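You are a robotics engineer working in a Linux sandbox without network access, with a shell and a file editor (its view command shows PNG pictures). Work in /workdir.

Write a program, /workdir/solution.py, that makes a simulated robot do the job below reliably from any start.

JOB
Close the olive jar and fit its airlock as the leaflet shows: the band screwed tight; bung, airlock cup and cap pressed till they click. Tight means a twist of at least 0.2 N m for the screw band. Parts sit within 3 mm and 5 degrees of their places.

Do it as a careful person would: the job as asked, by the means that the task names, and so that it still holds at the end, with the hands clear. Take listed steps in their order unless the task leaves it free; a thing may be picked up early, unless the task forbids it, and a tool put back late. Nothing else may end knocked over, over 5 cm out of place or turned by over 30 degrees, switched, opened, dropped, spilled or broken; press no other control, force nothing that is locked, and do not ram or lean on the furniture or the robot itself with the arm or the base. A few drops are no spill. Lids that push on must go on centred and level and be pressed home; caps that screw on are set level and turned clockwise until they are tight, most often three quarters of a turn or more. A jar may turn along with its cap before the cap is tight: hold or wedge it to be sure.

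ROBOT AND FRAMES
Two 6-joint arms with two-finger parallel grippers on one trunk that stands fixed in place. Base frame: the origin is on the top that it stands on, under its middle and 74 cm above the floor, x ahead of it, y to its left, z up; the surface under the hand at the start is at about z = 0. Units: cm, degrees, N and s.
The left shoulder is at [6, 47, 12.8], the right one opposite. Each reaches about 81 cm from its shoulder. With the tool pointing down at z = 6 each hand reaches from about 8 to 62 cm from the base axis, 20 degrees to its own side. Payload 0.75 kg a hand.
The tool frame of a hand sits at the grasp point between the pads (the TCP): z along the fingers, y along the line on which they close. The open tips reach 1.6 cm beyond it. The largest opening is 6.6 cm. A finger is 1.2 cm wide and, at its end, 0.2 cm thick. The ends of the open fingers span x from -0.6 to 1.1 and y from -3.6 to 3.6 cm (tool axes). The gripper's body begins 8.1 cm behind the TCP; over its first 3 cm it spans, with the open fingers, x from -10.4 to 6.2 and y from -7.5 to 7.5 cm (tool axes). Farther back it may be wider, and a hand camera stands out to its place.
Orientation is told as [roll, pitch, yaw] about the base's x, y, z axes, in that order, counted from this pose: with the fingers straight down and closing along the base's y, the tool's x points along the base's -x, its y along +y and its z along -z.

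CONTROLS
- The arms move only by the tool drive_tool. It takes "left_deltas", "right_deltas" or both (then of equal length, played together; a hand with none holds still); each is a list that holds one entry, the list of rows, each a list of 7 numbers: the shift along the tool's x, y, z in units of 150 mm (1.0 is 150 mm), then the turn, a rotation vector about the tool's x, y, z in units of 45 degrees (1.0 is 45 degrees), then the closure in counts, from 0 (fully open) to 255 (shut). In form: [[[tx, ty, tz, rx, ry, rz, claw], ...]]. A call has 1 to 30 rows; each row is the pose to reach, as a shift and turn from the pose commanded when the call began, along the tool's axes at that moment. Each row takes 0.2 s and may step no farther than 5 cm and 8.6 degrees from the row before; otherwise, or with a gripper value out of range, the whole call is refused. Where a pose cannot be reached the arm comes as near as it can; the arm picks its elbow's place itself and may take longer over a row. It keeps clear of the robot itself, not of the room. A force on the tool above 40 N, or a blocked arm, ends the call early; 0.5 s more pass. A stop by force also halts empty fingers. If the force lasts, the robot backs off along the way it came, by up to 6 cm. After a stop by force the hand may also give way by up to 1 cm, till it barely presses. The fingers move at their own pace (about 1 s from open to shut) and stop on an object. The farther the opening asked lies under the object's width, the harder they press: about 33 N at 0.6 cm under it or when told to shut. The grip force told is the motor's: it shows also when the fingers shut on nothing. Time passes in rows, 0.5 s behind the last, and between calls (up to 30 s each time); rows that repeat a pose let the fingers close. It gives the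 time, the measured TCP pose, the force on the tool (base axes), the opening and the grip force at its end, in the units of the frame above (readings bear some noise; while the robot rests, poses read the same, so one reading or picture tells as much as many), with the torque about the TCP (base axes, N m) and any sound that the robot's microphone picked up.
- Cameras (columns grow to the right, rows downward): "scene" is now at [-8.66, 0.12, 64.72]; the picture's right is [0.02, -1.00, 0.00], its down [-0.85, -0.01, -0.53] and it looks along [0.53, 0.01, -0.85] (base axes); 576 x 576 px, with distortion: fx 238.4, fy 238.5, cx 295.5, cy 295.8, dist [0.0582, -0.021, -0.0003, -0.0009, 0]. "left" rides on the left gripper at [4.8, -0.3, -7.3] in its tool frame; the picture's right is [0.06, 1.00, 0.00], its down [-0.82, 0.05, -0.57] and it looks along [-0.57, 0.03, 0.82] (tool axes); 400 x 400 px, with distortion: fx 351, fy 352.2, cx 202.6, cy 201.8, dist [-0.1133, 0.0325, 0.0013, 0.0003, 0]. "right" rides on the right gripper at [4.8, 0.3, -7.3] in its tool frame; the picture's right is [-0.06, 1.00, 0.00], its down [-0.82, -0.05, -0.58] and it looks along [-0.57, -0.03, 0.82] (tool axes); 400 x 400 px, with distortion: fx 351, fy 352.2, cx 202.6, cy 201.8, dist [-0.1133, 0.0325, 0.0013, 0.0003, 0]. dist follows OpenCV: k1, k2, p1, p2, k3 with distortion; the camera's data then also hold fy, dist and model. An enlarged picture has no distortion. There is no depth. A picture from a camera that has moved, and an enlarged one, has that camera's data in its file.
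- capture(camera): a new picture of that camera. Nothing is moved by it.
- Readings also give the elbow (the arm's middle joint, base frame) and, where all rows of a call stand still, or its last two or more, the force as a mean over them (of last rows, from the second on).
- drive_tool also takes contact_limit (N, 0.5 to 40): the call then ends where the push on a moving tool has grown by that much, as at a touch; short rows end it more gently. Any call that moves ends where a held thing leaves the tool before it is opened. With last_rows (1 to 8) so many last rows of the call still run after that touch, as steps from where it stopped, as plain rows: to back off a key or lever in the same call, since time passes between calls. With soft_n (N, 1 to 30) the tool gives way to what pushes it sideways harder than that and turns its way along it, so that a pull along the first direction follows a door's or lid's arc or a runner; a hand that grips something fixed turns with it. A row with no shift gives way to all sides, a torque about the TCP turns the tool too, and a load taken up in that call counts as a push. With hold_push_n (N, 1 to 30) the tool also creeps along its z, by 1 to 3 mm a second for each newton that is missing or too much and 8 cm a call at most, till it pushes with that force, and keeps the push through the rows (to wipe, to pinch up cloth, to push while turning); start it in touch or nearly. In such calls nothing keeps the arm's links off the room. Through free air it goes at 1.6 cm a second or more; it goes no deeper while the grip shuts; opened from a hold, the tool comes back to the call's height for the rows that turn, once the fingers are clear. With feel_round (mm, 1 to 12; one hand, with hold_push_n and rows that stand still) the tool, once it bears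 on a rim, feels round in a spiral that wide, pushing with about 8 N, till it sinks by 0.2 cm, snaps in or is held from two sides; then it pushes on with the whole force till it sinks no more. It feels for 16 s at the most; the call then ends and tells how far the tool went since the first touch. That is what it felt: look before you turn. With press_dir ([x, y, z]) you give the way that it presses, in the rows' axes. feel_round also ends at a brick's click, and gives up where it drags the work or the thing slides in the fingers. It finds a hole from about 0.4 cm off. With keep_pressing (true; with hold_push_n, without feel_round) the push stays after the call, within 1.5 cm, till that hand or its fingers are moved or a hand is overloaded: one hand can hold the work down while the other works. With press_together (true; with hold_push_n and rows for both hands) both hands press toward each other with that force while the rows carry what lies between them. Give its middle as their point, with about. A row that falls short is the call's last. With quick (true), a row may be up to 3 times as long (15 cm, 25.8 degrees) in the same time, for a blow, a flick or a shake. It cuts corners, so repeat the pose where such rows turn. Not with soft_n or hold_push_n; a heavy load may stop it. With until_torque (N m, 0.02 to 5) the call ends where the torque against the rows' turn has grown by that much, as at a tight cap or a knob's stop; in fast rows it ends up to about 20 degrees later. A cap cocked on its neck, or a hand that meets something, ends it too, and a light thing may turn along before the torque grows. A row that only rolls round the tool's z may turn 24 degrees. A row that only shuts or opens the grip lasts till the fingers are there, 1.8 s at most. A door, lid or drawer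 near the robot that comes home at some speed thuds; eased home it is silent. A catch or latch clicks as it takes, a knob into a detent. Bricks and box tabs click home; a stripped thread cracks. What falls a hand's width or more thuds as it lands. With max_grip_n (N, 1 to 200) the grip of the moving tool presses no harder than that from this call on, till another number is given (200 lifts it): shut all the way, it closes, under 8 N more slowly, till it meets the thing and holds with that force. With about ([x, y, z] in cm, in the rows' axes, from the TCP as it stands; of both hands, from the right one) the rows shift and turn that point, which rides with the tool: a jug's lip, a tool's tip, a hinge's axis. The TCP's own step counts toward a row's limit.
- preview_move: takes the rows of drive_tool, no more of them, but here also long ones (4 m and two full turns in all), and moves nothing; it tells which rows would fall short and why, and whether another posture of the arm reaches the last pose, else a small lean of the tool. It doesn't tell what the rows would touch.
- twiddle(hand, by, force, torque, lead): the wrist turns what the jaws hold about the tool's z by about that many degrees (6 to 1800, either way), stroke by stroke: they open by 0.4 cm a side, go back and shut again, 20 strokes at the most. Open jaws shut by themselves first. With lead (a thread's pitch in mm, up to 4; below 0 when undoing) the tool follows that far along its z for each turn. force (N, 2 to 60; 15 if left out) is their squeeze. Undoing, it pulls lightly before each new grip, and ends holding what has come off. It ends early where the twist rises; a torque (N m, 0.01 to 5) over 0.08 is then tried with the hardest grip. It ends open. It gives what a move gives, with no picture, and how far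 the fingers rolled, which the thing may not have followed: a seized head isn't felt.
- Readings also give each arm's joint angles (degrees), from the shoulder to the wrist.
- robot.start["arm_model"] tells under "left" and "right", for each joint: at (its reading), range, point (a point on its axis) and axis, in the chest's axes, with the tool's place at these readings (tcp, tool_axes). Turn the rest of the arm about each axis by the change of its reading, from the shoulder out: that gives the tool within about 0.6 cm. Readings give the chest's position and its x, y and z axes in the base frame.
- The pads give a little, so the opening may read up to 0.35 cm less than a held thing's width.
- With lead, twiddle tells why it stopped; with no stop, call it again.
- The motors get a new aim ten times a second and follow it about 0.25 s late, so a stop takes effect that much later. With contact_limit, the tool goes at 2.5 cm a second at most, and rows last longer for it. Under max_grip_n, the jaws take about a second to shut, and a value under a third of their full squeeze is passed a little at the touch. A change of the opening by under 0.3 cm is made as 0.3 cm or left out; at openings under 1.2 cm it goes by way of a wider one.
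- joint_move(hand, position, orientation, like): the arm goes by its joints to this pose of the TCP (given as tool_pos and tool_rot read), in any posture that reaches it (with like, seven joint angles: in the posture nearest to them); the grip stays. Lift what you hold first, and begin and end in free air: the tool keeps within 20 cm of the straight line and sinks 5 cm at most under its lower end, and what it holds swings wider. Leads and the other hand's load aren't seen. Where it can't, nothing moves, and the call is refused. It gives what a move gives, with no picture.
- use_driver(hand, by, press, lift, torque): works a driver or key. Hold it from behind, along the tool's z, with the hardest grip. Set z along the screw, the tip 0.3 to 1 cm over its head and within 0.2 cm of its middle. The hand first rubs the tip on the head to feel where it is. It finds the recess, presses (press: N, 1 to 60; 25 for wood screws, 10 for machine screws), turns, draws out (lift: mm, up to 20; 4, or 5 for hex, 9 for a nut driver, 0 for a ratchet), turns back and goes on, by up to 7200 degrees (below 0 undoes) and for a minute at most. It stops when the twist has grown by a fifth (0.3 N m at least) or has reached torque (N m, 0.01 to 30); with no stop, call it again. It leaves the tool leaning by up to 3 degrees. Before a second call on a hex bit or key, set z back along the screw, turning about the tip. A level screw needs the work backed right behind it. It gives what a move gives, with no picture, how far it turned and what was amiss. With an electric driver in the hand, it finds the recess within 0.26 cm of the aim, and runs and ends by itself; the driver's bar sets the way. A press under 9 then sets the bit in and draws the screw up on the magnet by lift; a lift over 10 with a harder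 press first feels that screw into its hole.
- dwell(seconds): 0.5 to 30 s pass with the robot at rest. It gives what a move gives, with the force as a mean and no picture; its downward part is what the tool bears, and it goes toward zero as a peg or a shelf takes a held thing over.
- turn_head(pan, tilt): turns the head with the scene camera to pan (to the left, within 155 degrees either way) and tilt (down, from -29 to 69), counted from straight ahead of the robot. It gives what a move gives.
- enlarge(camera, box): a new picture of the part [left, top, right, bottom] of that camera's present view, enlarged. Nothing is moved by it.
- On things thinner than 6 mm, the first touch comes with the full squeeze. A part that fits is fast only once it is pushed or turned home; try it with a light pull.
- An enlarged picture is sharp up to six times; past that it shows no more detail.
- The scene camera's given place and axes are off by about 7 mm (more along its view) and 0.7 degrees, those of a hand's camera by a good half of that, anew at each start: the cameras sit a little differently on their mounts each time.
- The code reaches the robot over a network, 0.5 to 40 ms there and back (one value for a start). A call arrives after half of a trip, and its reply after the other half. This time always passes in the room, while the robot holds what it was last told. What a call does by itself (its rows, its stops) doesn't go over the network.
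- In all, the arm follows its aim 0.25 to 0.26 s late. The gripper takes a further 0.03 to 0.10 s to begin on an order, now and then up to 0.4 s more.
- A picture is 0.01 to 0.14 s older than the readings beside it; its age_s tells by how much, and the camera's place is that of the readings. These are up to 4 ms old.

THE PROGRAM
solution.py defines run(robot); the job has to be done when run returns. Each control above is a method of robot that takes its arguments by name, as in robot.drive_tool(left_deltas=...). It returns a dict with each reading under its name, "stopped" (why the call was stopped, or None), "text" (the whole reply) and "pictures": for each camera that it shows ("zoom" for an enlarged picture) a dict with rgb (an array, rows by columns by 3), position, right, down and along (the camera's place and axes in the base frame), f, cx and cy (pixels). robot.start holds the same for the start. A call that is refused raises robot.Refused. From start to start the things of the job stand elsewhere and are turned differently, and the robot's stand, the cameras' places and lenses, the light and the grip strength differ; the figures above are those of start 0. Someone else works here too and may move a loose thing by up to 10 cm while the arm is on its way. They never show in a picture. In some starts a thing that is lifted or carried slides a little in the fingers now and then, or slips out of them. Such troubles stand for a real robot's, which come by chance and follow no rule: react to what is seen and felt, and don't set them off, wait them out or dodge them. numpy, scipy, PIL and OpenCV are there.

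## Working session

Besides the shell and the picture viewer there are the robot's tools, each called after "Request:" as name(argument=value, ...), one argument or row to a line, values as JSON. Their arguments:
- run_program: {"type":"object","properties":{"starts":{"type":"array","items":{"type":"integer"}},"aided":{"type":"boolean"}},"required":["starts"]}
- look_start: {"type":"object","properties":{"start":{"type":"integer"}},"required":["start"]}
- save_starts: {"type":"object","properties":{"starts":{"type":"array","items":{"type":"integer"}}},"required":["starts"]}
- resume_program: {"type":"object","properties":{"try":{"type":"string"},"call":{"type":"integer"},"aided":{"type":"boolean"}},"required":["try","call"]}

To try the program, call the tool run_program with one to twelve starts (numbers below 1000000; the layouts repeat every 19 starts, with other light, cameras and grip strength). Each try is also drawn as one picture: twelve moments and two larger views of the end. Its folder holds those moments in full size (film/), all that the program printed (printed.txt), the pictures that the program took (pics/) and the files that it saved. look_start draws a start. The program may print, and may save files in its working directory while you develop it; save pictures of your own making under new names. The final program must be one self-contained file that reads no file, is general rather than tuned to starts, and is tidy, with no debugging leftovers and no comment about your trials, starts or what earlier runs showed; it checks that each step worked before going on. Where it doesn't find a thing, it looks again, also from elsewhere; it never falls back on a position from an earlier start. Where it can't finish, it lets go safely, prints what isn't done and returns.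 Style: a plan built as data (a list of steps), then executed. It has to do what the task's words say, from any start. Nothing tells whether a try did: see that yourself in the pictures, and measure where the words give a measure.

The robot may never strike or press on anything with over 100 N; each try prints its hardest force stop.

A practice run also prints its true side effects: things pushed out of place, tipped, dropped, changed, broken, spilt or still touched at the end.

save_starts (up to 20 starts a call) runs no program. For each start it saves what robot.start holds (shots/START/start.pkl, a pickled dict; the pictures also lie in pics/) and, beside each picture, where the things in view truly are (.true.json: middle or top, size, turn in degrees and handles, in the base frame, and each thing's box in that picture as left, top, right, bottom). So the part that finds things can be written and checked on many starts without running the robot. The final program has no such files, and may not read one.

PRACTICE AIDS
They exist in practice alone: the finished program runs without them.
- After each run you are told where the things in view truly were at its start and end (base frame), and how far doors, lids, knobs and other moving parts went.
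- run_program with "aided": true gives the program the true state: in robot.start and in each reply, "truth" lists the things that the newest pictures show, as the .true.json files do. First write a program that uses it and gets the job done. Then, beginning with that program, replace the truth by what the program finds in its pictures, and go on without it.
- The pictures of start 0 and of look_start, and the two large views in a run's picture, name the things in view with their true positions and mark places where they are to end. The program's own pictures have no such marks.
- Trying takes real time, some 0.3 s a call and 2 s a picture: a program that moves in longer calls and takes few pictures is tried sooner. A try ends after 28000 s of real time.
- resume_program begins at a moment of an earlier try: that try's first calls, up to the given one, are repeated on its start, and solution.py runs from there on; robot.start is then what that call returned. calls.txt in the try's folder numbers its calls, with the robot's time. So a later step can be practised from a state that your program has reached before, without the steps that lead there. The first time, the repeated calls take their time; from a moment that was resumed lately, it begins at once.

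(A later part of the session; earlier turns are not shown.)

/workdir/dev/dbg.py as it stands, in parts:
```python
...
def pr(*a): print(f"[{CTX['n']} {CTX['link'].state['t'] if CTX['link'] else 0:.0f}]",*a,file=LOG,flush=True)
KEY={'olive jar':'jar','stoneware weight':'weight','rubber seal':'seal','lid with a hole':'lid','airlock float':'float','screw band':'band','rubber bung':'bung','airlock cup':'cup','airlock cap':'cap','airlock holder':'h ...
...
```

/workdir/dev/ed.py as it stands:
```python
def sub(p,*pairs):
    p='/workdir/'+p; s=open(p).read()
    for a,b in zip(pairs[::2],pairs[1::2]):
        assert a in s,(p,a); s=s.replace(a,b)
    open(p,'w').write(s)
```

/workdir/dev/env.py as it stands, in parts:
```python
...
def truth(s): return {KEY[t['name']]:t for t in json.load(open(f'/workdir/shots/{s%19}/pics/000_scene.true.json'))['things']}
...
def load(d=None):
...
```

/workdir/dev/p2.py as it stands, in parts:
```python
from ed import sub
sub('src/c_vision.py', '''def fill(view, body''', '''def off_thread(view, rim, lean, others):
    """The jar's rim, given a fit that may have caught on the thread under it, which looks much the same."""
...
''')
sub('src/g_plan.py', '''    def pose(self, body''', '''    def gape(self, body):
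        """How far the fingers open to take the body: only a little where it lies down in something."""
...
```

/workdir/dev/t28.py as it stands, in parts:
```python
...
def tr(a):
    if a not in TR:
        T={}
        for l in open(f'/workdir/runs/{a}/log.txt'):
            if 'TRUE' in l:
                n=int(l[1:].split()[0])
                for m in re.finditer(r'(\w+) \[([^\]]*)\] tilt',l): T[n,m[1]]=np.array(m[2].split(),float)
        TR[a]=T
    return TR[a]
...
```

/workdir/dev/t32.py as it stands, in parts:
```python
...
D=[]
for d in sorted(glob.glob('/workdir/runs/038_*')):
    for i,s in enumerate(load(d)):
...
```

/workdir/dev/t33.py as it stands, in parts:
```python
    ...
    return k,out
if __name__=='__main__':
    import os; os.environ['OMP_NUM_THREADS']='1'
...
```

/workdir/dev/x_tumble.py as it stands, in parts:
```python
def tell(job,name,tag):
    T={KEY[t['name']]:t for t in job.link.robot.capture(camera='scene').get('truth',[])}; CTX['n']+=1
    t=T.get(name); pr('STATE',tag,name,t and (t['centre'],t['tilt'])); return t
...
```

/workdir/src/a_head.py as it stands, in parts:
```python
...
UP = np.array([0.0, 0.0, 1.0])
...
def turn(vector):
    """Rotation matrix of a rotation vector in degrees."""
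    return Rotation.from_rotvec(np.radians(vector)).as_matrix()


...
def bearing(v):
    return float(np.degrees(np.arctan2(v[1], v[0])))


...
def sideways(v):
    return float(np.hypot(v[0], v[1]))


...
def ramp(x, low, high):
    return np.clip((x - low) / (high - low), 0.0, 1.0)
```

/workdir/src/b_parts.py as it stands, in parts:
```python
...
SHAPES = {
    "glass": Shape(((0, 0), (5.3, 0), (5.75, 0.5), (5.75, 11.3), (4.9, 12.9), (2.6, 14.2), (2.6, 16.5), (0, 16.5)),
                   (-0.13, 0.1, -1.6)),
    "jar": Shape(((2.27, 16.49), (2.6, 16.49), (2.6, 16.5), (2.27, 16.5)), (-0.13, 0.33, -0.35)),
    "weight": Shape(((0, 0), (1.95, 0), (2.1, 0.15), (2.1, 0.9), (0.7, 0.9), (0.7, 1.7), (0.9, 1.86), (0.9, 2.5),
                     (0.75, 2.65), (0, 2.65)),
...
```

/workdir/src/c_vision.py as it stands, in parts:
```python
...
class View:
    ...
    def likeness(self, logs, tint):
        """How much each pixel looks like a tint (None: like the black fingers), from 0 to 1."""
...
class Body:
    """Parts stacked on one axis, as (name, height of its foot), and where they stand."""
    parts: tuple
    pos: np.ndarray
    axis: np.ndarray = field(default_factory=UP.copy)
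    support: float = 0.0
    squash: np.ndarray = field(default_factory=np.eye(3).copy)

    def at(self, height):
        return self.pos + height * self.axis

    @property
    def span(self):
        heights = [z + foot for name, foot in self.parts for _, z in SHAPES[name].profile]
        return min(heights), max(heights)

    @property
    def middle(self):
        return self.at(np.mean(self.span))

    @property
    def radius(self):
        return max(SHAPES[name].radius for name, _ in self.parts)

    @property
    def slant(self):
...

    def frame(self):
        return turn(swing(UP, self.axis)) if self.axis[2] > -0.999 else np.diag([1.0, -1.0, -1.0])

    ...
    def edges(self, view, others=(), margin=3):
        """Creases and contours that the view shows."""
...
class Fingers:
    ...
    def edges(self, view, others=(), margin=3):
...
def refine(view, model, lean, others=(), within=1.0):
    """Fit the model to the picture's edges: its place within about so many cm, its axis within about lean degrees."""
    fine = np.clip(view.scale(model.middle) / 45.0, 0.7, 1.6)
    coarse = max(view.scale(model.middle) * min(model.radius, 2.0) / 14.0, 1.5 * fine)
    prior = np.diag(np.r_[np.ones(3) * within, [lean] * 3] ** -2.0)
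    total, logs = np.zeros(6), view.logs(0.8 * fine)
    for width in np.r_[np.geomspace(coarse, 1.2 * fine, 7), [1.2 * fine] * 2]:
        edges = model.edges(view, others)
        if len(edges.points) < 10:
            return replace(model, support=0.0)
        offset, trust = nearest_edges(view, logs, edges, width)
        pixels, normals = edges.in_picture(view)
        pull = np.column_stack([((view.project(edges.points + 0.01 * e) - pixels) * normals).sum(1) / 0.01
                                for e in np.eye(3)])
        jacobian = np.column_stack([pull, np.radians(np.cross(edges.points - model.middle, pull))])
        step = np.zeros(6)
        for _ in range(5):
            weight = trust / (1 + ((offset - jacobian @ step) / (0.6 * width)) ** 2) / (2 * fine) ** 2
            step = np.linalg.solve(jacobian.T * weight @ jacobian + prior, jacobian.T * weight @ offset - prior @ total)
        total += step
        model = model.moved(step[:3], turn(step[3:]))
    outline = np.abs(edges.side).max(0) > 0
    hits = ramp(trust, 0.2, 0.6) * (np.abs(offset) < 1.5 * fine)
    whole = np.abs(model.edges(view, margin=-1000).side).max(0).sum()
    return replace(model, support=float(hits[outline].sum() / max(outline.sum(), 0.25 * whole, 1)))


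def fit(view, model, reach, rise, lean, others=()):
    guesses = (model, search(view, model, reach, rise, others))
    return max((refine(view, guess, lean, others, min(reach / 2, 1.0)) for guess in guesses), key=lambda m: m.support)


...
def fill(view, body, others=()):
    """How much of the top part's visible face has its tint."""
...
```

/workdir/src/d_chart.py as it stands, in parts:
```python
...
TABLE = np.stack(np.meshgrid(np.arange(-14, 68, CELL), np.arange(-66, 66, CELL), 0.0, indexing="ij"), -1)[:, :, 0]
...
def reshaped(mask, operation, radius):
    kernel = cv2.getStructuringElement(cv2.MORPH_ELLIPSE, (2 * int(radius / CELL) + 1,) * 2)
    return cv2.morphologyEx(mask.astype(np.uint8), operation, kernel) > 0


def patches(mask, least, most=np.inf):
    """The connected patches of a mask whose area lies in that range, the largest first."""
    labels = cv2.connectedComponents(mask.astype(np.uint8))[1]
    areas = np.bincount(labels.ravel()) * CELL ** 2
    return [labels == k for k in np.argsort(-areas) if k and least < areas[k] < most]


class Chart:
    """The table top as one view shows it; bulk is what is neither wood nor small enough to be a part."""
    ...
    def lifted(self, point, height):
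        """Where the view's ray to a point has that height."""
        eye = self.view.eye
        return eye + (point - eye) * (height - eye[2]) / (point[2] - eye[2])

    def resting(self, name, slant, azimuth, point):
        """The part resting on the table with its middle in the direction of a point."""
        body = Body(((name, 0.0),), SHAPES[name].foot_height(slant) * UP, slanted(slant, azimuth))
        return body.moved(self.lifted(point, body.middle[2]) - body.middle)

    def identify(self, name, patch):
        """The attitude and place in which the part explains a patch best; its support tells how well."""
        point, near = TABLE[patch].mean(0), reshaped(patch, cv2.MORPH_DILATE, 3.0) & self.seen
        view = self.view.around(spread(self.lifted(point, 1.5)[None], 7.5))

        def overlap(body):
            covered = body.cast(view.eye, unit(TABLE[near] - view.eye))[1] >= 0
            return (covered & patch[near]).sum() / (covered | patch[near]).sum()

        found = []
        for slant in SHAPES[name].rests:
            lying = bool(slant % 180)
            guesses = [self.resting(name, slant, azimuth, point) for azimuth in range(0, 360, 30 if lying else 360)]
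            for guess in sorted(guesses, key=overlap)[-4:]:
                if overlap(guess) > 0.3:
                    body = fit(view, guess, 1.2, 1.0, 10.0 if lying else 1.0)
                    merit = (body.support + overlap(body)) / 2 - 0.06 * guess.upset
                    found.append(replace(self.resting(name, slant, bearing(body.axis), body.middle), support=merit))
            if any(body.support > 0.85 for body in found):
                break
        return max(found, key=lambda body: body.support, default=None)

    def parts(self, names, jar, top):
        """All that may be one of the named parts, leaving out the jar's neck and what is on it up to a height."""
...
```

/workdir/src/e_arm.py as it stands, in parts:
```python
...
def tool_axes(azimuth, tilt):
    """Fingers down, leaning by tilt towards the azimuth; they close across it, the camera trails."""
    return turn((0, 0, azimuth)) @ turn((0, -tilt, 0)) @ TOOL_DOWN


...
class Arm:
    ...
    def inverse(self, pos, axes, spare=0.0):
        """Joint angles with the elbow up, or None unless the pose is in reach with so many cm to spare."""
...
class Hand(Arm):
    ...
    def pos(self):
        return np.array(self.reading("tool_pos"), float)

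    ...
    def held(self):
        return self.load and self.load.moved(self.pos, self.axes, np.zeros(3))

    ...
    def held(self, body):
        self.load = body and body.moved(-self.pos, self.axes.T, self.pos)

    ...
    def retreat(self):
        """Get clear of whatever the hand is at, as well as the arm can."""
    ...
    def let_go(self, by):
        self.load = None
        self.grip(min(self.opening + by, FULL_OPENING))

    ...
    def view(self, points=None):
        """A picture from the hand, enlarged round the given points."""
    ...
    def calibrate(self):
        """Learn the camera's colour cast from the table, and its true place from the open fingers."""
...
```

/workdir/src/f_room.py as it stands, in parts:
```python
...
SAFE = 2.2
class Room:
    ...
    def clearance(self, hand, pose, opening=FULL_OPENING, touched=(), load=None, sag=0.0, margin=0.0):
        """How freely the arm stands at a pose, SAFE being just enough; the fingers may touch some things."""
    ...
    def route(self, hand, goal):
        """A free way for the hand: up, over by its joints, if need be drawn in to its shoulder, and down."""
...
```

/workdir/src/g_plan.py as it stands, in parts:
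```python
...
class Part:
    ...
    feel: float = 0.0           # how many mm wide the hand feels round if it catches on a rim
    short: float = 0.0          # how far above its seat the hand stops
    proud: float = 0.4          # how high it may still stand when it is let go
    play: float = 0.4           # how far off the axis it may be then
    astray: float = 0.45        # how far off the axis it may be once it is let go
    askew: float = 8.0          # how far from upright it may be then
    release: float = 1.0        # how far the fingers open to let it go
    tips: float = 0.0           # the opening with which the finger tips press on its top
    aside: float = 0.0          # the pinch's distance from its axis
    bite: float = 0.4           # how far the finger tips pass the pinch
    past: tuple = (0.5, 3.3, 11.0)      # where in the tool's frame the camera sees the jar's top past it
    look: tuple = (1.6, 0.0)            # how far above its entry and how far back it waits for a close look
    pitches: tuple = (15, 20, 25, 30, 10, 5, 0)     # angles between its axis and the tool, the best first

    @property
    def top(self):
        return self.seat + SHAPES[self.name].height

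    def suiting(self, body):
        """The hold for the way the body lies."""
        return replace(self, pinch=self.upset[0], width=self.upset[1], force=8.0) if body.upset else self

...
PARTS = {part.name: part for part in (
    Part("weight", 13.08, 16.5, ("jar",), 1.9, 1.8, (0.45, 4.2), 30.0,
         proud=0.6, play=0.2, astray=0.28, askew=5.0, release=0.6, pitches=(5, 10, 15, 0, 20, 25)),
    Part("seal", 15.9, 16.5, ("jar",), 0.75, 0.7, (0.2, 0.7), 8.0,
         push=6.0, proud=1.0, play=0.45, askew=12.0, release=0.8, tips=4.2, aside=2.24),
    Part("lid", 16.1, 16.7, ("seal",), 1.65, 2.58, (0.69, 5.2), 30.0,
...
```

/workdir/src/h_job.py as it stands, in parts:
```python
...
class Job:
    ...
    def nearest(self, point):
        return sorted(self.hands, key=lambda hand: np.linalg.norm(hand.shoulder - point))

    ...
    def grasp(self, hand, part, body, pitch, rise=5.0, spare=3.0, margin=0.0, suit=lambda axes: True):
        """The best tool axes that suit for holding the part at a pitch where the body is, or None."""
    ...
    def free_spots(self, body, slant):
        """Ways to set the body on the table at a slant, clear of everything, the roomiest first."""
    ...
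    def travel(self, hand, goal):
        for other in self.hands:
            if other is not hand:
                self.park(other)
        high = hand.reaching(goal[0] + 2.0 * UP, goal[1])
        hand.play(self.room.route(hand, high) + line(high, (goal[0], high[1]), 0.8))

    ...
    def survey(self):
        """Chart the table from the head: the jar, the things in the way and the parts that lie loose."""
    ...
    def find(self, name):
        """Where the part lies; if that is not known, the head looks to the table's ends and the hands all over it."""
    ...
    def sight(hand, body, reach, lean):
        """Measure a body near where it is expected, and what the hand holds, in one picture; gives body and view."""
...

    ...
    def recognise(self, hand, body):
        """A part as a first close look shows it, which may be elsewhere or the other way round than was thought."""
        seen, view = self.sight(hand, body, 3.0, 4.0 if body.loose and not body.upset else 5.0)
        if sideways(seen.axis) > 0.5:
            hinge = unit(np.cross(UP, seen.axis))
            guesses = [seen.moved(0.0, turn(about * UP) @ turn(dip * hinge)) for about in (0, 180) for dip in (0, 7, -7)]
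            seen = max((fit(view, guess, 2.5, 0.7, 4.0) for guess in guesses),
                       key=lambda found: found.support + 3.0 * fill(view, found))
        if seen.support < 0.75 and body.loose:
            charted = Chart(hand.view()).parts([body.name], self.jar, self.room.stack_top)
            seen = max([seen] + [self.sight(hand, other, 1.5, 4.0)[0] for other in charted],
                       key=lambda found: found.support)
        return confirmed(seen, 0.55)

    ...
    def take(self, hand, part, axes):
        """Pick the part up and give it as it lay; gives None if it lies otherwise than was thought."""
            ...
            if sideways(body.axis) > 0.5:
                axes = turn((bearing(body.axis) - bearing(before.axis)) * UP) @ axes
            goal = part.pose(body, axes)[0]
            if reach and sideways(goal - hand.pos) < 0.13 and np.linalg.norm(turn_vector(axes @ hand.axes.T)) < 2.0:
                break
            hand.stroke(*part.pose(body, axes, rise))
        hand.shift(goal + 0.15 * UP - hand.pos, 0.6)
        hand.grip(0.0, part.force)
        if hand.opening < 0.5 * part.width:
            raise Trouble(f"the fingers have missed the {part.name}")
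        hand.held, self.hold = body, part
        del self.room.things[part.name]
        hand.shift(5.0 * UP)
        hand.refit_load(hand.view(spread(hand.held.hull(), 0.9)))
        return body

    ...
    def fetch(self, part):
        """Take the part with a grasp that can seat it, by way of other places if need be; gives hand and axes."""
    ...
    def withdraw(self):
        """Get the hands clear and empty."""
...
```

View /workdir/m1.png

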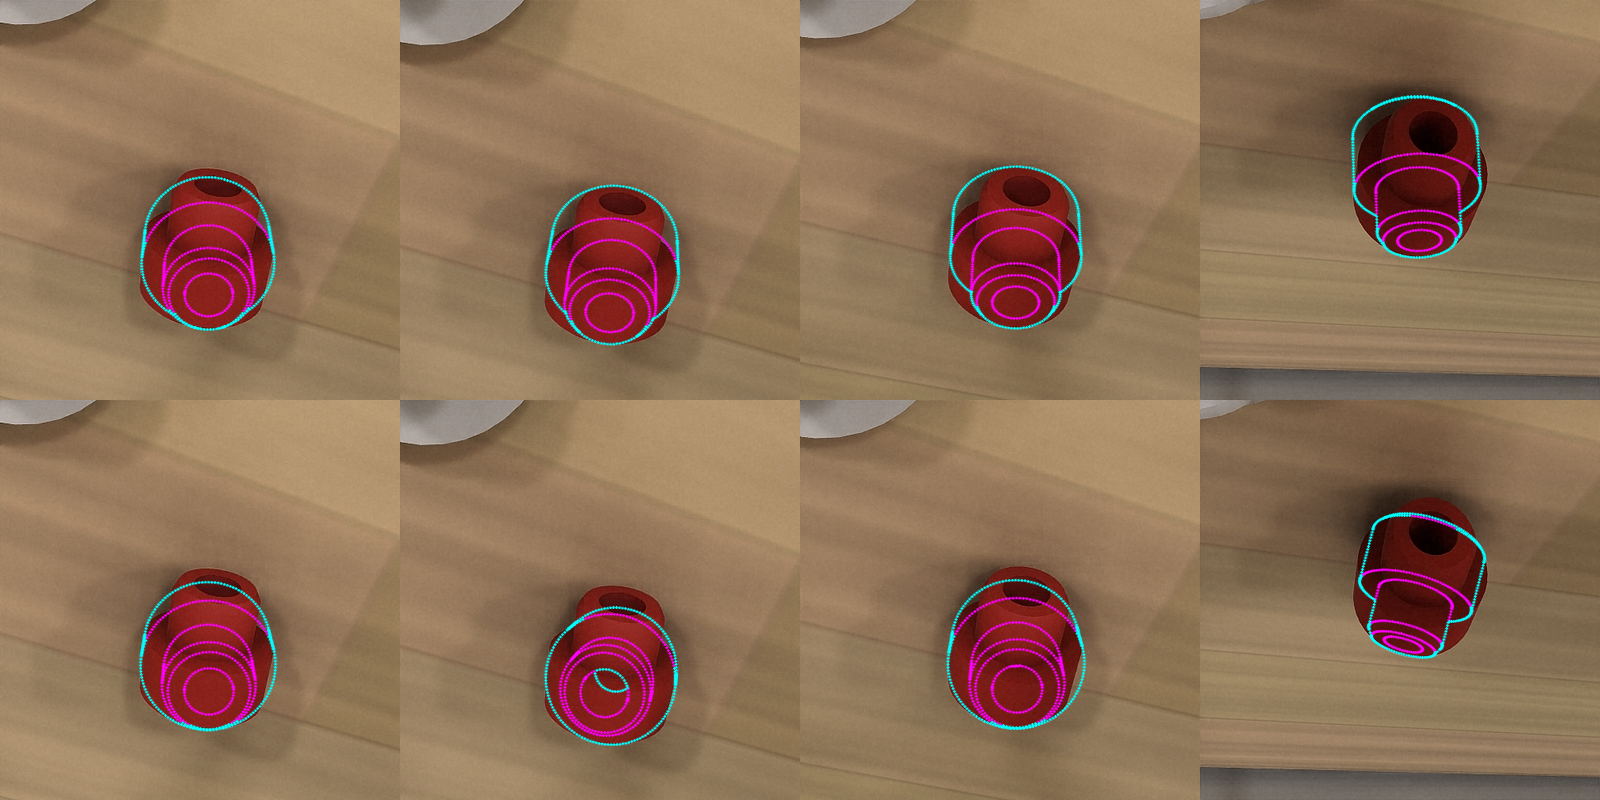

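```bash
cd /workdir/dev && cat > p3.py <<'EOF'
from ed import sub
sub('src/c_vision.py',
'''    """Parts stacked on one axis, as (name, height of its foot), and where they stand."""
    parts: tuple
    pos: np.ndarray
    axis: np.ndarray = field(default_factory=UP.copy)
    support: float = 0.0
''','''    """Parts stacked on one axis, as (name, height of its foot), and where they stand.

    Support is the share of its outline that a picture has shown, detail that of the creases within it."""
    parts: tuple
    pos: np.ndarray
    axis: np.ndarray = field(default_factory=UP.copy)
    support: float = 0.0
    detail: float = 0.0
''',
'''    def frame(self):
        return turn(swing''','''    @property
    def credit(self):
        """How well it matched the picture; the outline alone may not tell which way up it is."""
        return self.support + 0.6 * self.detail

    def frame(self):
        return turn(swing''',
'''    support: float = 0.0
    radius: float = 1.5
''','''    support: float = 0.0
    detail: float = 0.0
    radius: float = 1.5
''',
'''            return replace(model, support=0.0)''','''            return replace(model, support=0.0, detail=0.0)''',
'''    outline = np.abs(edges.side).max(0) > 0
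    hits = ramp(trust, 0.2, 0.6) * (np.abs(offset) < 1.5 * fine)
    whole = np.abs(model.edges(view, margin=-1000).side).max(0).sum()
    return replace(model, support=float(hits[outline].sum() / max(outline.sum(), 0.25 * whole, 1)))
''','''    outline, near = np.abs(edges.side).max(0) > 0, np.abs(offset) < 1.5 * fine
    whole = np.abs(model.edges(view, margin=-1000).side).max(0).sum()
    support = ramp(trust, 0.2, 0.6)[near & outline].sum() / max(outline.sum(), 0.25 * whole, 1)
    detail = ramp(trust, 0.15, 0.4)[near & ~outline].sum() / max((~outline).sum(), 10)
    return replace(model, support=float(support), detail=float(detail))
''')
sub('src/d_chart.py',
'''        found = []
        for slant in SHAPES[name].rests:
            lying = bool(slant % 180)
            guesses = [self.resting(name, slant, azimuth, point) for azimuth in range(0, 360, 30 if lying else 360)]
            for guess in sorted(guesses, key=overlap)[-4:]:
                if overlap(guess) > 0.3:
                    body = fit(view, guess, 1.2, 1.0, 10.0 if lying else 1.0)
                    merit = (body.support + overlap(body)) / 2 - 0.06 * guess.upset
                    found.append(replace(self.resting(name, slant, bearing(body.axis), body.middle), support=merit))
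            if any(body.support > 0.85 for body in found):
                break
        return max(found, key=lambda body: body.support, default=None)
''','''        found, close = [], view.eye[2] < 25.0
        for slant in SHAPES[name].rests:
            lying = bool(slant % 180)
            guesses = [self.resting(name, slant, azimuth, point) for azimuth in range(0, 360, 30 if lying else 360)]
            for guess in sorted(guesses, key=overlap, reverse=True)[:12 if close else 4]:
                if overlap(guess) > 0.3 and not any(body.support > 0.85 and body.detail > 0.55 for body in found):
                    body = fit(view, guess, 1.2, 1.0, 10.0 if lying else 3.0 if close else 1.0)
                    found.append(replace(self.resting(name, slant, bearing(body.axis), body.middle), detail=body.detail,
                                         support=(body.support + overlap(body)) / 2 - 0.06 * guess.upset))
        return max(found, key=lambda body: body.credit, default=None)
''')
EOF
PYTHONPATH=. python3 p3.py; grep -n "Body(" ../src/*.py *.py | grep -v "^t[0-9]\|^e[0-9]" | head -30; cat > t36.py <<'EOF'
from env import *
import re, multiprocessing as mp
def one(d):
    S=load(d); L=open(d+'/log.txt').read()
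    T={m[0]:(np.array(eval(m[1])),int(m[2])) for m in re.findall(r'STATE lies (\w+) \((\[.*?\]), (\d+)\)',L)}
    charts=[s for s in S if s['tag']=='chart' and s['view'].eye[2]>50]
    out=[]
    for which,cs in (('first',charts[:3]),('last',charts[-3:])):
      for s in cs:
        ch=Chart(s['view'])
        for name in (PARTS if which=='first' else T):
            like=(ch.view.likeness(ch.logs,SHAPES[name].tint)>.5)&~ch.bulk
            st=int(d.split('start')[1])
            c,tilt=T[name] if which=='last' else (np.array(truth(st)[name]['centre']),truth(st)[name]['tilt']) if name in truth(st) else (None,None)
            if c is None: continue
            P=[p for p in patches(reshaped(like,cv2.MORPH_CLOSE,.5),3.,60.) if sideways(ch.lifted(TABLE[p].mean(0),1.)-c)<3.5]
            if not P: continue
            t=time.time(); b=ch.identify(name,P[0])
            if b: out.append(f"{d[-11:]:12} {which:5} {name:6} true {tilt:4} got {b.slant:4.0f} sup {b.support:.2f} det {b.detail:.2f} t {time.time()-t:.1f} {'' if abs(b.slant-tilt)<15 else 'WRONG'}")
    return out
if __name__=='__main__':
    with mp.Pool(2) as p:
        for o in p.imap(one,sorted(glob.glob('/workdir/runs/038_*'))): print('\n'.join(o),flush=True)
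EOF
OMP_NUM_THREADS=1 python3 t36.py > /tmp/t36.txt; grep -c . /tmp/t36.txt; grep "WRONG" /tmp/t36.txt; grep last /tmp/t36.txt | grep -v WRONG | awk '$5!=0'; awk '{s[$3]+=$13; n[$3]++; d[$3]+=$11} END{for(k in s) print k, s[k]/n[k], d[k]/n[k]}' /tmp/t36.txt
```

```text
../src/d_chart.py:43:        body = Body(((name, 0.0),), SHAPES[name].foot_height(slant) * UP, slanted(slant, azimuth))
../src/d_chart.py:86:            guess = Body((("glass", 0.0),), place)
../src/d_chart.py:89:                found.append(Body((("jar", 0.0),), flat(self.lifted(glass.at(16.5), 16.5)), support=glass.support))
../src/h_job.py:25:    laid = Body(body.parts, SHAPES[body.name].foot_height(slant) * UP, slanted(slant, bearing(body.axis)))
../src/h_job.py:44:        return Body(((part.name, 0.0),), self.jar.at(part.seat))
../src/h_job.py:49:        return Body(tuple(zip(names, feet)), self.jar.pos)
../src/h_job.py:490:            seat = Body(((part.name, 0.0),), confirmed(stack).at(part.seat), stack.axis)
dbg.py:89:        elif n=='cup' and t['tilt']>45: ax=heading(t['yaw']+CUPSIGN); job.room.things[n]=Body(((n,0.),),c-3.5*ax,ax)
dbg.py:90:        else: job.room.things[n]=Body(((n,0.),),flat(c))
dbg.py:105:    job.room.things={'jar':Body((('jar',0.),),flat(T['jar']['centre']))}
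env.py:25:            if isinstance(b,dict) and 'parts' in b: s[k]=Body(**b)
env.py:26:            elif k=='others': s[k]=[Body(**o) for o in b]
p2.py:76:        return Body(tuple((name, PARTS[name].seat if name in PARTS else 0.0) for name in names), self.jar.pos)
p2.py:80:        return Body(tuple(zip(names, feet)), self.jar.pos)
x_float.py:8:        seat = Body(((part.name, 0.0),), confirmed(stack).at(part.seat), stack.axis)
x_three.py:5:        job=Job(robot); h=job.hands[1]; h.claw=255.; h.load=Body((('bung',0.),),np.array([0,0,3.]),-UP)
x_three.py:6:        job.room.things={'jar':Body((('jar',0.),),flat(J))}; job.room.stack_top=18.3
198
/038_start1  first cap    true    0 got   90 sup 0.34 det 0.41 t 0.7 WRONG
038_start10  first band   true    0 got   90 sup 0.39 det 0.50 t 1.2 WRONG
038_start10  last  band   true    0 got   90 sup 0.37 det 0.51 t 1.2 WRONG
038_start11  first band   true    0 got   90 sup 0.40 det 0.47 t 1.0 WRONG
038_start11  first band   true    0 got   90 sup 0.40 det 0.47 t 1.0 WRONG
038_start11  last  bung   true   90 got   64 sup 0.92 det 0.69 t 0.6 WRONG
038_start10  last  float  true   90 got   90 sup 0.82 det 0.76 t 1.0 
038_start10  last  float  true   90 got   90 sup 0.78 det 0.85 t 1.0 
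038_start11  last  bung   true   90 got   90 sup 0.91 det 0.72 t 1.1 
038_start15  last  weight true  124 got  127 sup 0.68 det 0.28 t 1.1 
038_start15  last  float  true   90 got   90 sup 0.89 det 0.85 t 0.6 
038_start15  last  weight true  124 got  127 sup 0.73 det 0.50 t 1.1 
038_start16  last  float  true   90 got   90 sup 0.88 det 0.73 t 0.4 
038_start17  last  weight true  124 got  127 sup 0.80 det 0.66 t 1.0 
038_start17  last  weight true  124 got  127 sup 0.80 det 0.66 t 1.0 
/038_start2  last  float  true   90 got   90 sup 0.85 det 0.71 t 0.3 
/038_start2  last  float  true   90 got   90 sup 0.86 det 0.90 t 0.3 
/038_start2  last  band   true  180 got  180 sup 0.89 det 0.77 t 1.8 
/038_start3  last  weight true  124 got  127 sup 0.83 det 0.75 t 1.2 
/038_start3  last  bung   true   90 got   90 sup 0.90 det 0.87 t 1.1 
/038_start3  last  weight true  124 got  127 sup 0.89 det 0.76 t 0.5 
/038_start3  last  bung   true   90 got   90 sup 0.91 det 0.87 t 1.2 
/038_start9  last  weight true  124 got  127 sup 0.86 det 0.65 t 0.4 
/038_start9  last  bung   true   90 got   90 sup 0.86 det 0.60 t 1.1 
/038_start9  last  weight true  124 got  127 sup 0.84 det 0.84 t 1.2 
bung 0.466667 0.752667
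cap 0.357143 0.78
weight 0.436364 0.763333
lid 0.444828 0.828966
cup 0.572727 0.761364
band 0.557895 0.801579
seal 0.247059 0.977647
float 0.318519 0.755556
```

```bash
cd /workdir/dev && cat x_flip.py x_looks.py | head -70; grep -h "STATE lies\|TUMBLE" ../runs/03[678]_*/log.txt | cut -c1-90 | head -90
```

```text
def tell(job,name,tag):
    T={KEY[t['name']]:t for t in job.link.robot.capture(camera='scene').get('truth',[])}; CTX['n']+=1
    t=T.get(name); pr('STATE',tag,name,t and (t['centre'],t['tilt'])); return t
def tumble(job,part,turned=145):
    body=job.find(part.name)
    ways=[(h,p,job.grasp(h,part,body,p)) for p in (-40,-35,-30,-20,-10,0,10) for h in job.nearest(body.pos)]
    hand,pitch,axes=next(w for w in ways if w[2] is not None)
    if not job.take(hand,part,axes): return tumble(job,part,turned)
    for spot in job.free_spots(body,0):
        pose=spot.pos+13*UP,tool_axes(bearing(spot.pos-hand.shoulder),min(pitch+turned,112))
        if hand.inverse(*pose,3.) is not None and job.room.clearance(hand,pose,load=hand.load)>SAFE+1:
            try: job.travel(hand,pose); break
            except Trouble: pass
    hand.let_go(6.); hand.shift(8*UP)
@experiment
def run(robot):
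    job=Job(robot); job.survey()
    for h in job.hands: h.calibrate()
    T={KEY[t['name']]:t for t in robot.start['truth']}
    k=int(round(abs(T['jar']['centre'][0]*10)+abs(T['jar']['centre'][1]*10)))
    names=[n for n in ORDER if n!='cup']
    for j in range(3):
        part=PARTS[names[(k+2*j)%7]]
        try: tumble(job,part)
        except Trouble: job.withdraw()
        for n in range(5):
            try:
                job.withdraw(); job.survey(); tell(job,part.name,'lies')
                hand,_=job.fetch(part); tell(job,part.name,'FETCHED'); break
            except Trouble as e: print(part.name,e)
        else: pr('FAILED',part.name); print('FAILED',part.name)
        job.withdraw(); job.survey()
_sd=Job.set_down
def sd(self,hand,part,spot,axes):
    pr('SETDOWN slant',round(spot.slant),'at',spot.middle); _sd(self,hand,part,spot,axes); tell(self,part.name,'set')
Job.set_down=sd
@experiment
def run(robot):
    job=Job(robot); job.survey()
    for h in job.hands: h.calibrate()
    for part in three(robot):
        try: tumble(job,part)
        except (Trouble,StopIteration): pass
        job.withdraw()
    job.survey()
    for part in three(robot):
        t=tell(job,part.name,'lies'); b=job.room.things.get(part.name); pr('THOUGHT',b and (b.middle,b.slant))
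        if not t: continue
        c=np.array(t['centre'],float); hand=job.nearest(c)[0]
        for tilt in (-30,0,20,45):
            pose=hand.reaching(c,tool_axes(bearing(c-hand.shoulder),tilt),IN_VIEW+UP*.5)
            try:
                if job.room.clearance(hand,pose)<SAFE: continue
                job.travel(hand,pose); v=hand.view(spread(spread(c[None],2.5),2.)); keep('look',v,name=part.name,truth=CTX['T'][part.name],tilt=tilt)
            except Trouble: job.withdraw()
    job.withdraw(); job.survey()
[29 79] STATE lies bung None
[130 410] STATE lies cap ([40.2, 1.0, 0.6], 0)
[183 544] STATE lies seal ([14.2, 16.5, 0.4], 0)
[31 73] STATE lies float ([16.8, -15.3, 1.1], 90)
[99 252] STATE lies weight ([17.9, 8.0, 1.3], 0)
[140 352] STATE lies lid ([48.1, -21.7, 1.1], 0)
[29 63] STATE lies lid ([20.2, 44.4, 1.1], 0)
[88 225] STATE lies bung ([15.4, -28.0, 1.3], 180)
[188 548] STATE lies cap ([41.8, -16.6, 0.6], 0)
[27 63] STATE lies band ([31.7, 17.2, 0.9], 0)
[40 112] STATE lies band ([28.5, 23.3, 0.9], 0)
[89 238] STATE lies float ([25.7, -19.4, 1.1], 90)
[159 435] STATE lies weight ([11.1, 9.0, 1.3], 0)
[25 66] STATE lies weight ([23.8, 27.6, 1.3], 0)
[27 66] STATE lies cap ([20.3, -33.6, 0.6], 0)
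[89 241] STATE lies seal ([9.1, 25.6, 0.4], 0)
[129 353] STATE lies band ([31.5, 41.8, 0.9], 0)
[27 66] STATE lies seal ([11.4, 27.2, 0.4], 0)
[72 183] STATE lies band ([31.8, 35.3, 0.9], 0)
[29 60] STATE lies weight ([7.2, 30.7, 1.3], 0)
[86 210] STATE lies lid ([35.9, 34.9, 1.1], 0)
[131 328] STATE lies bung ([31.9, 23.5, 1.3], 180)
[169 469] STATE lies bung ([31.9, 23.5, 1.3], 180)
[207 617] STATE lies bung ([31.9, 23.5, 1.3], 180)
[245 764] STATE lies bung ([31.9, 23.5, 1.3], 180)
[284 913] STATE lies bung ([31.9, 23.5, 1.3], 180)
[27 87] TUMBLE bung 114.24254582541863 [ 20.23 -27.36  14.77]
[52 140] TUMBLE cap 99.44807963171037 [ 9.76 25.82 12.  ]
[72 180] TUMBLE seal 103.61038939088134 [12.29 13.83 10.18]
[86 197] STATE lies bung None
[87 197] STATE lies cap None
[88 197] STATE lies seal None
[24 68] TUMBLE float 112.27765372937985 [35.63 22.36 14.51]
[44 106] TUMBLE weight 86.88480192714522 [35.91  3.83 13.12]
[58 120] STATE lies band ([20.4, 24.1, 0.9], 0)
[65 154] STATE lies float ([40.1, -8.7, 1.1], 90)
[75 169] STATE lies weight ([47.9, -8.4, 1.3], 0)
[22 66] TUMBLE bung 122.5770500286141 [15.07 27.57 11.78]
[42 113] TUMBLE cap 106.52944225358162 [15.43 26.35 13.32]
[61 157] TUMBLE seal 99.46780807246502 [47.65 -5.41 14.93]
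[74 170] STATE lies bung ([46.4, 18.5, 1.3], 90)
[81 199] STATE lies cap ([-242.0, -45.3, -71.9], 90)
[82 199] STATE lies seal ([27.2, -44.8, 0.4], 0)
[18 52] TUMBLE float 111.48724306929955 [25.47 27.39 14.41]
[38 93] TUMBLE weight 112.69916548579138 [ 15.36 -26.7   14.43]
[60 127] STATE lies float ([16.6, 33.7, 1.1], 90)
[63 154] STATE lies weight ([15.1, -22.7, 1.5], 124)
[71 168] STATE lies lid ([43.1, -13.5, 1.1], 0)
[22 74] TUMBLE float 105.1451210141678 [ 9.48 27.38 12.62]
[45 118] TUMBLE lid 113.7321535650859 [ 45.72 -16.36  15.35]
[59 133] STATE lies float ([10.9, 28.6, 1.1], 90)
[64 166] STATE lies weight ([9.1, -7.2, 1.3], 0)
[70 176] STATE lies lid ([53.9, -27.0, 1.1], 0)
[21 95] TUMBLE weight 104.35427760882182 [45.84 -6.46 12.69]
[44 138] TUMBLE bung 12.039951890340776 [42.8   5.53  3.83]
[57 156] STATE lies weight ([43.4, -3.2, 1.5], 124)
[66 191] STATE lies lid ([44.3, 16.4, 1.1], 0)
[67 191] STATE lies bung ([42.4, 4.3, 1.3], 0)
[21 70] TUMBLE lid 112.04833759240857 [ 30.77 -21.61  13.19]
[43 119] TUMBLE bung 116.57609422118489 [ 15.76 -12.48  10.7 ]
[21 67] TUMBLE band 99.34771573719974 [ 15.02 -26.2   12.36]
[44 113] TUMBLE float 104.330304488816 [35.86 22.49 14.59]
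[69 166] TUMBLE weight 95.3248628763309 [35.53 21.98 12.26]
[82 180] STATE lies band ([28.7, -30.8, 0.9], 180)
[89 204] STATE lies float ([42.9, 14.9, 1.1], 90)
[97 216] STATE lies weight ([36.6, 26.0, 1.3], 0)
[20 62] TUMBLE weight 105.55209009732906 [ 10.32 -26.99  11.68]
[38 97] TUMBLE lid 105.43454234596283 [ 10.65 -26.7   11.69]
[58 134] TUMBLE bung 11.037467614992899 [ 20.59 -27.74   5.13]
[71 154] STATE lies weight ([8.8, -23.8, 1.5], 124)
[76 186] STATE lies lid ([13.4, -35.9, 1.1], 0)
[79 191] STATE lies bung ([23.4, -24.0, 1.3], 90)
[18 53] TUMBLE cap 2.269361104128079 [ 22.56 -32.83   5.88]
[38 112] TUMBLE seal 106.4028695755615 [ 46.92 -15.04   9.77]
[60 165] TUMBLE band 107.84891687289722 [ 20.14 -26.27  13.12]
[74 181] STATE lies cap None
[75 181] STATE lies seal None
[76 181] STATE lies band None
[19 61] TUMBLE seal 107.87360704404983 [ 17.31 -26.04  13.25]
[47 130] TUMBLE float 104.81723364639727 [16.07 27.38 10.67]
[61 148] STATE lies seal None
[62 148] STATE lies band None
[63 148] STATE lies float None
[19 53] TUMBLE weight 105.75194338380683 [ 46.04 -16.47  11.37]
[39 99] TUMBLE lid 112.9945629111268 [ 46.07 -16.68  14.08]
[61 145] TUMBLE bung 118.60726553581695 [ 46.73 -17.31  10.55]
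[75 161] STATE lies weight ([39.0, -19.0, 1.5], 124)
[84 191] STATE lies lid ([53.9, -25.5, 1.1], 0)
[93 202] STATE lies bung ([59.1, -20.1, 1.3], 90)
```

```bash
cd /workdir/dev && cat > p4.py <<'EOF'
from ed import sub
sub('src/h_job.py',
'''                       key=lambda found: found.support + 3.0 * fill(view, found))
        if seen.support < 0.75 and body.loose:
            charted = Chart(hand.view()).parts([body.name], self.jar, self.room.stack_top)
            seen = max([seen] + [self.sight(hand, other, 1.5, 4.0)[0] for other in charted],
                       key=lambda found: found.support)
''','''                       key=lambda found: found.credit + 3.0 * fill(view, found))
        if body.loose and (seen.support < 0.75 or seen.detail < 0.5):
            charted = Chart(hand.view()).parts([body.name], self.jar, self.room.stack_top)
            sightings = [(seen, view)] + [self.sight(hand, other, 1.5, 4.0) for other in charted]
            seen = max(sightings, key=lambda s: s[0].credit + fill(s[1], s[0]) + 0.1 * (s[0] is seen))[0]
''',
'''        if hand.opening < 0.5 * part.width:''','''        if hand.opening < 0.5 * part.width - 0.2:''')
sub('src/g_plan.py',
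'''    aside: float = 0.0          # the pinch's distance from its axis
''','''    bore: float = 0.0           # its inner radius, if it is held by its wall
''',
'''    def suiting(self, body):''','''    @property
    def aside(self):
        """The pinch's distance from its axis."""
        return self.bore and self.bore + self.width / 2

    def suiting(self, body):''',
'''0.75, 0.7, (0.2, 0.7), 8.0,''','''0.75, 0.72, (0.05, 0.3), 8.0,''',
'''aside=2.24''','''bore=1.88''')
EOF
PYTHONPATH=. python3 p4.py
cat > x_stand.py <<'EOF'
_sd=Job.set_down
def sd(self,hand,part,spot,axes):
    pr('SETDOWN slant',round(spot.slant),'at',spot.middle); _sd(self,hand,part,spot,axes); tell(self,part.name,'set')
Job.set_down=sd
def tumble(job,part,tilt=104):
    body=job.find(part.name)
    ways=((h,p,job.grasp(h,part,body,p)) for p in (50,45,40,35,30,20) for h in job.nearest(body.pos))
    hand,pitch,axes=next(w for w in ways if w[2] is not None)
    if not job.take(hand,part,axes): return tumble(job,part,tilt)
    def ways():
        for t in range(tilt,60,-8):
            for spot in job.free_spots(body,0):
              if 15<spot.pos[0]<42:
                for roll in (160,-160):
                    for z in (10,12.5,15):
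                        yield spot.pos+z*UP,tool_axes(bearing(spot.pos-hand.shoulder),t)@turn((0,0,roll))
    for pose in ways():
        if hand.inverse(*pose,3.) is not None and job.room.clearance(hand,pose,load=hand.load)>SAFE:
            try: job.room.route(hand,pose)
            except Trouble: continue
            job.travel(hand,pose); break
    pr('TUMBLE',part.name,hand.held.slant,hand.held.middle)
    hand.let_go(6.); hand.retreat()
def pair(robot):
    T={KEY[t['name']]:t for t in robot.start['truth']}
    k=int(round(abs(T['jar']['centre'][0]*10)+abs(T['jar']['centre'][1]*10)))
    names=['weight','seal','lid','band','cap']
    return [PARTS[names[(k+2*j)%5]] for j in range(2)]
@experiment
def run(robot):
    job=Job(robot); job.survey()
    for h in job.hands: h.calibrate()
    for part in pair(robot):
        try: tumble(job,part)
        except (Trouble,StopIteration): pass
        for n in range(4):
            try:
                job.withdraw(); job.survey(); t=tell(job,part.name,'lies'); b=job.room.things.get(part.name); pr('THOUGHT',b and (b.middle,b.slant))
                if n==0: print(part.name,t and t['tilt'])
                if not t or t['tilt']<10 and n==0 or t['centre'][2]<0: break
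                hand,_=job.fetch(part); t=tell(job,part.name,'FETCHED'); print('fetched',part.name,t and t['tilt']); break
            except Trouble as e: print(part.name,e)
        else: pr('FAILED',part.name); print('FAILED',part.name)
        try: job.withdraw(); job.survey()
        except Trouble: pass
EOF
./mk.sh x_tumble.py x_stand.py
```

```text
(no output)
```

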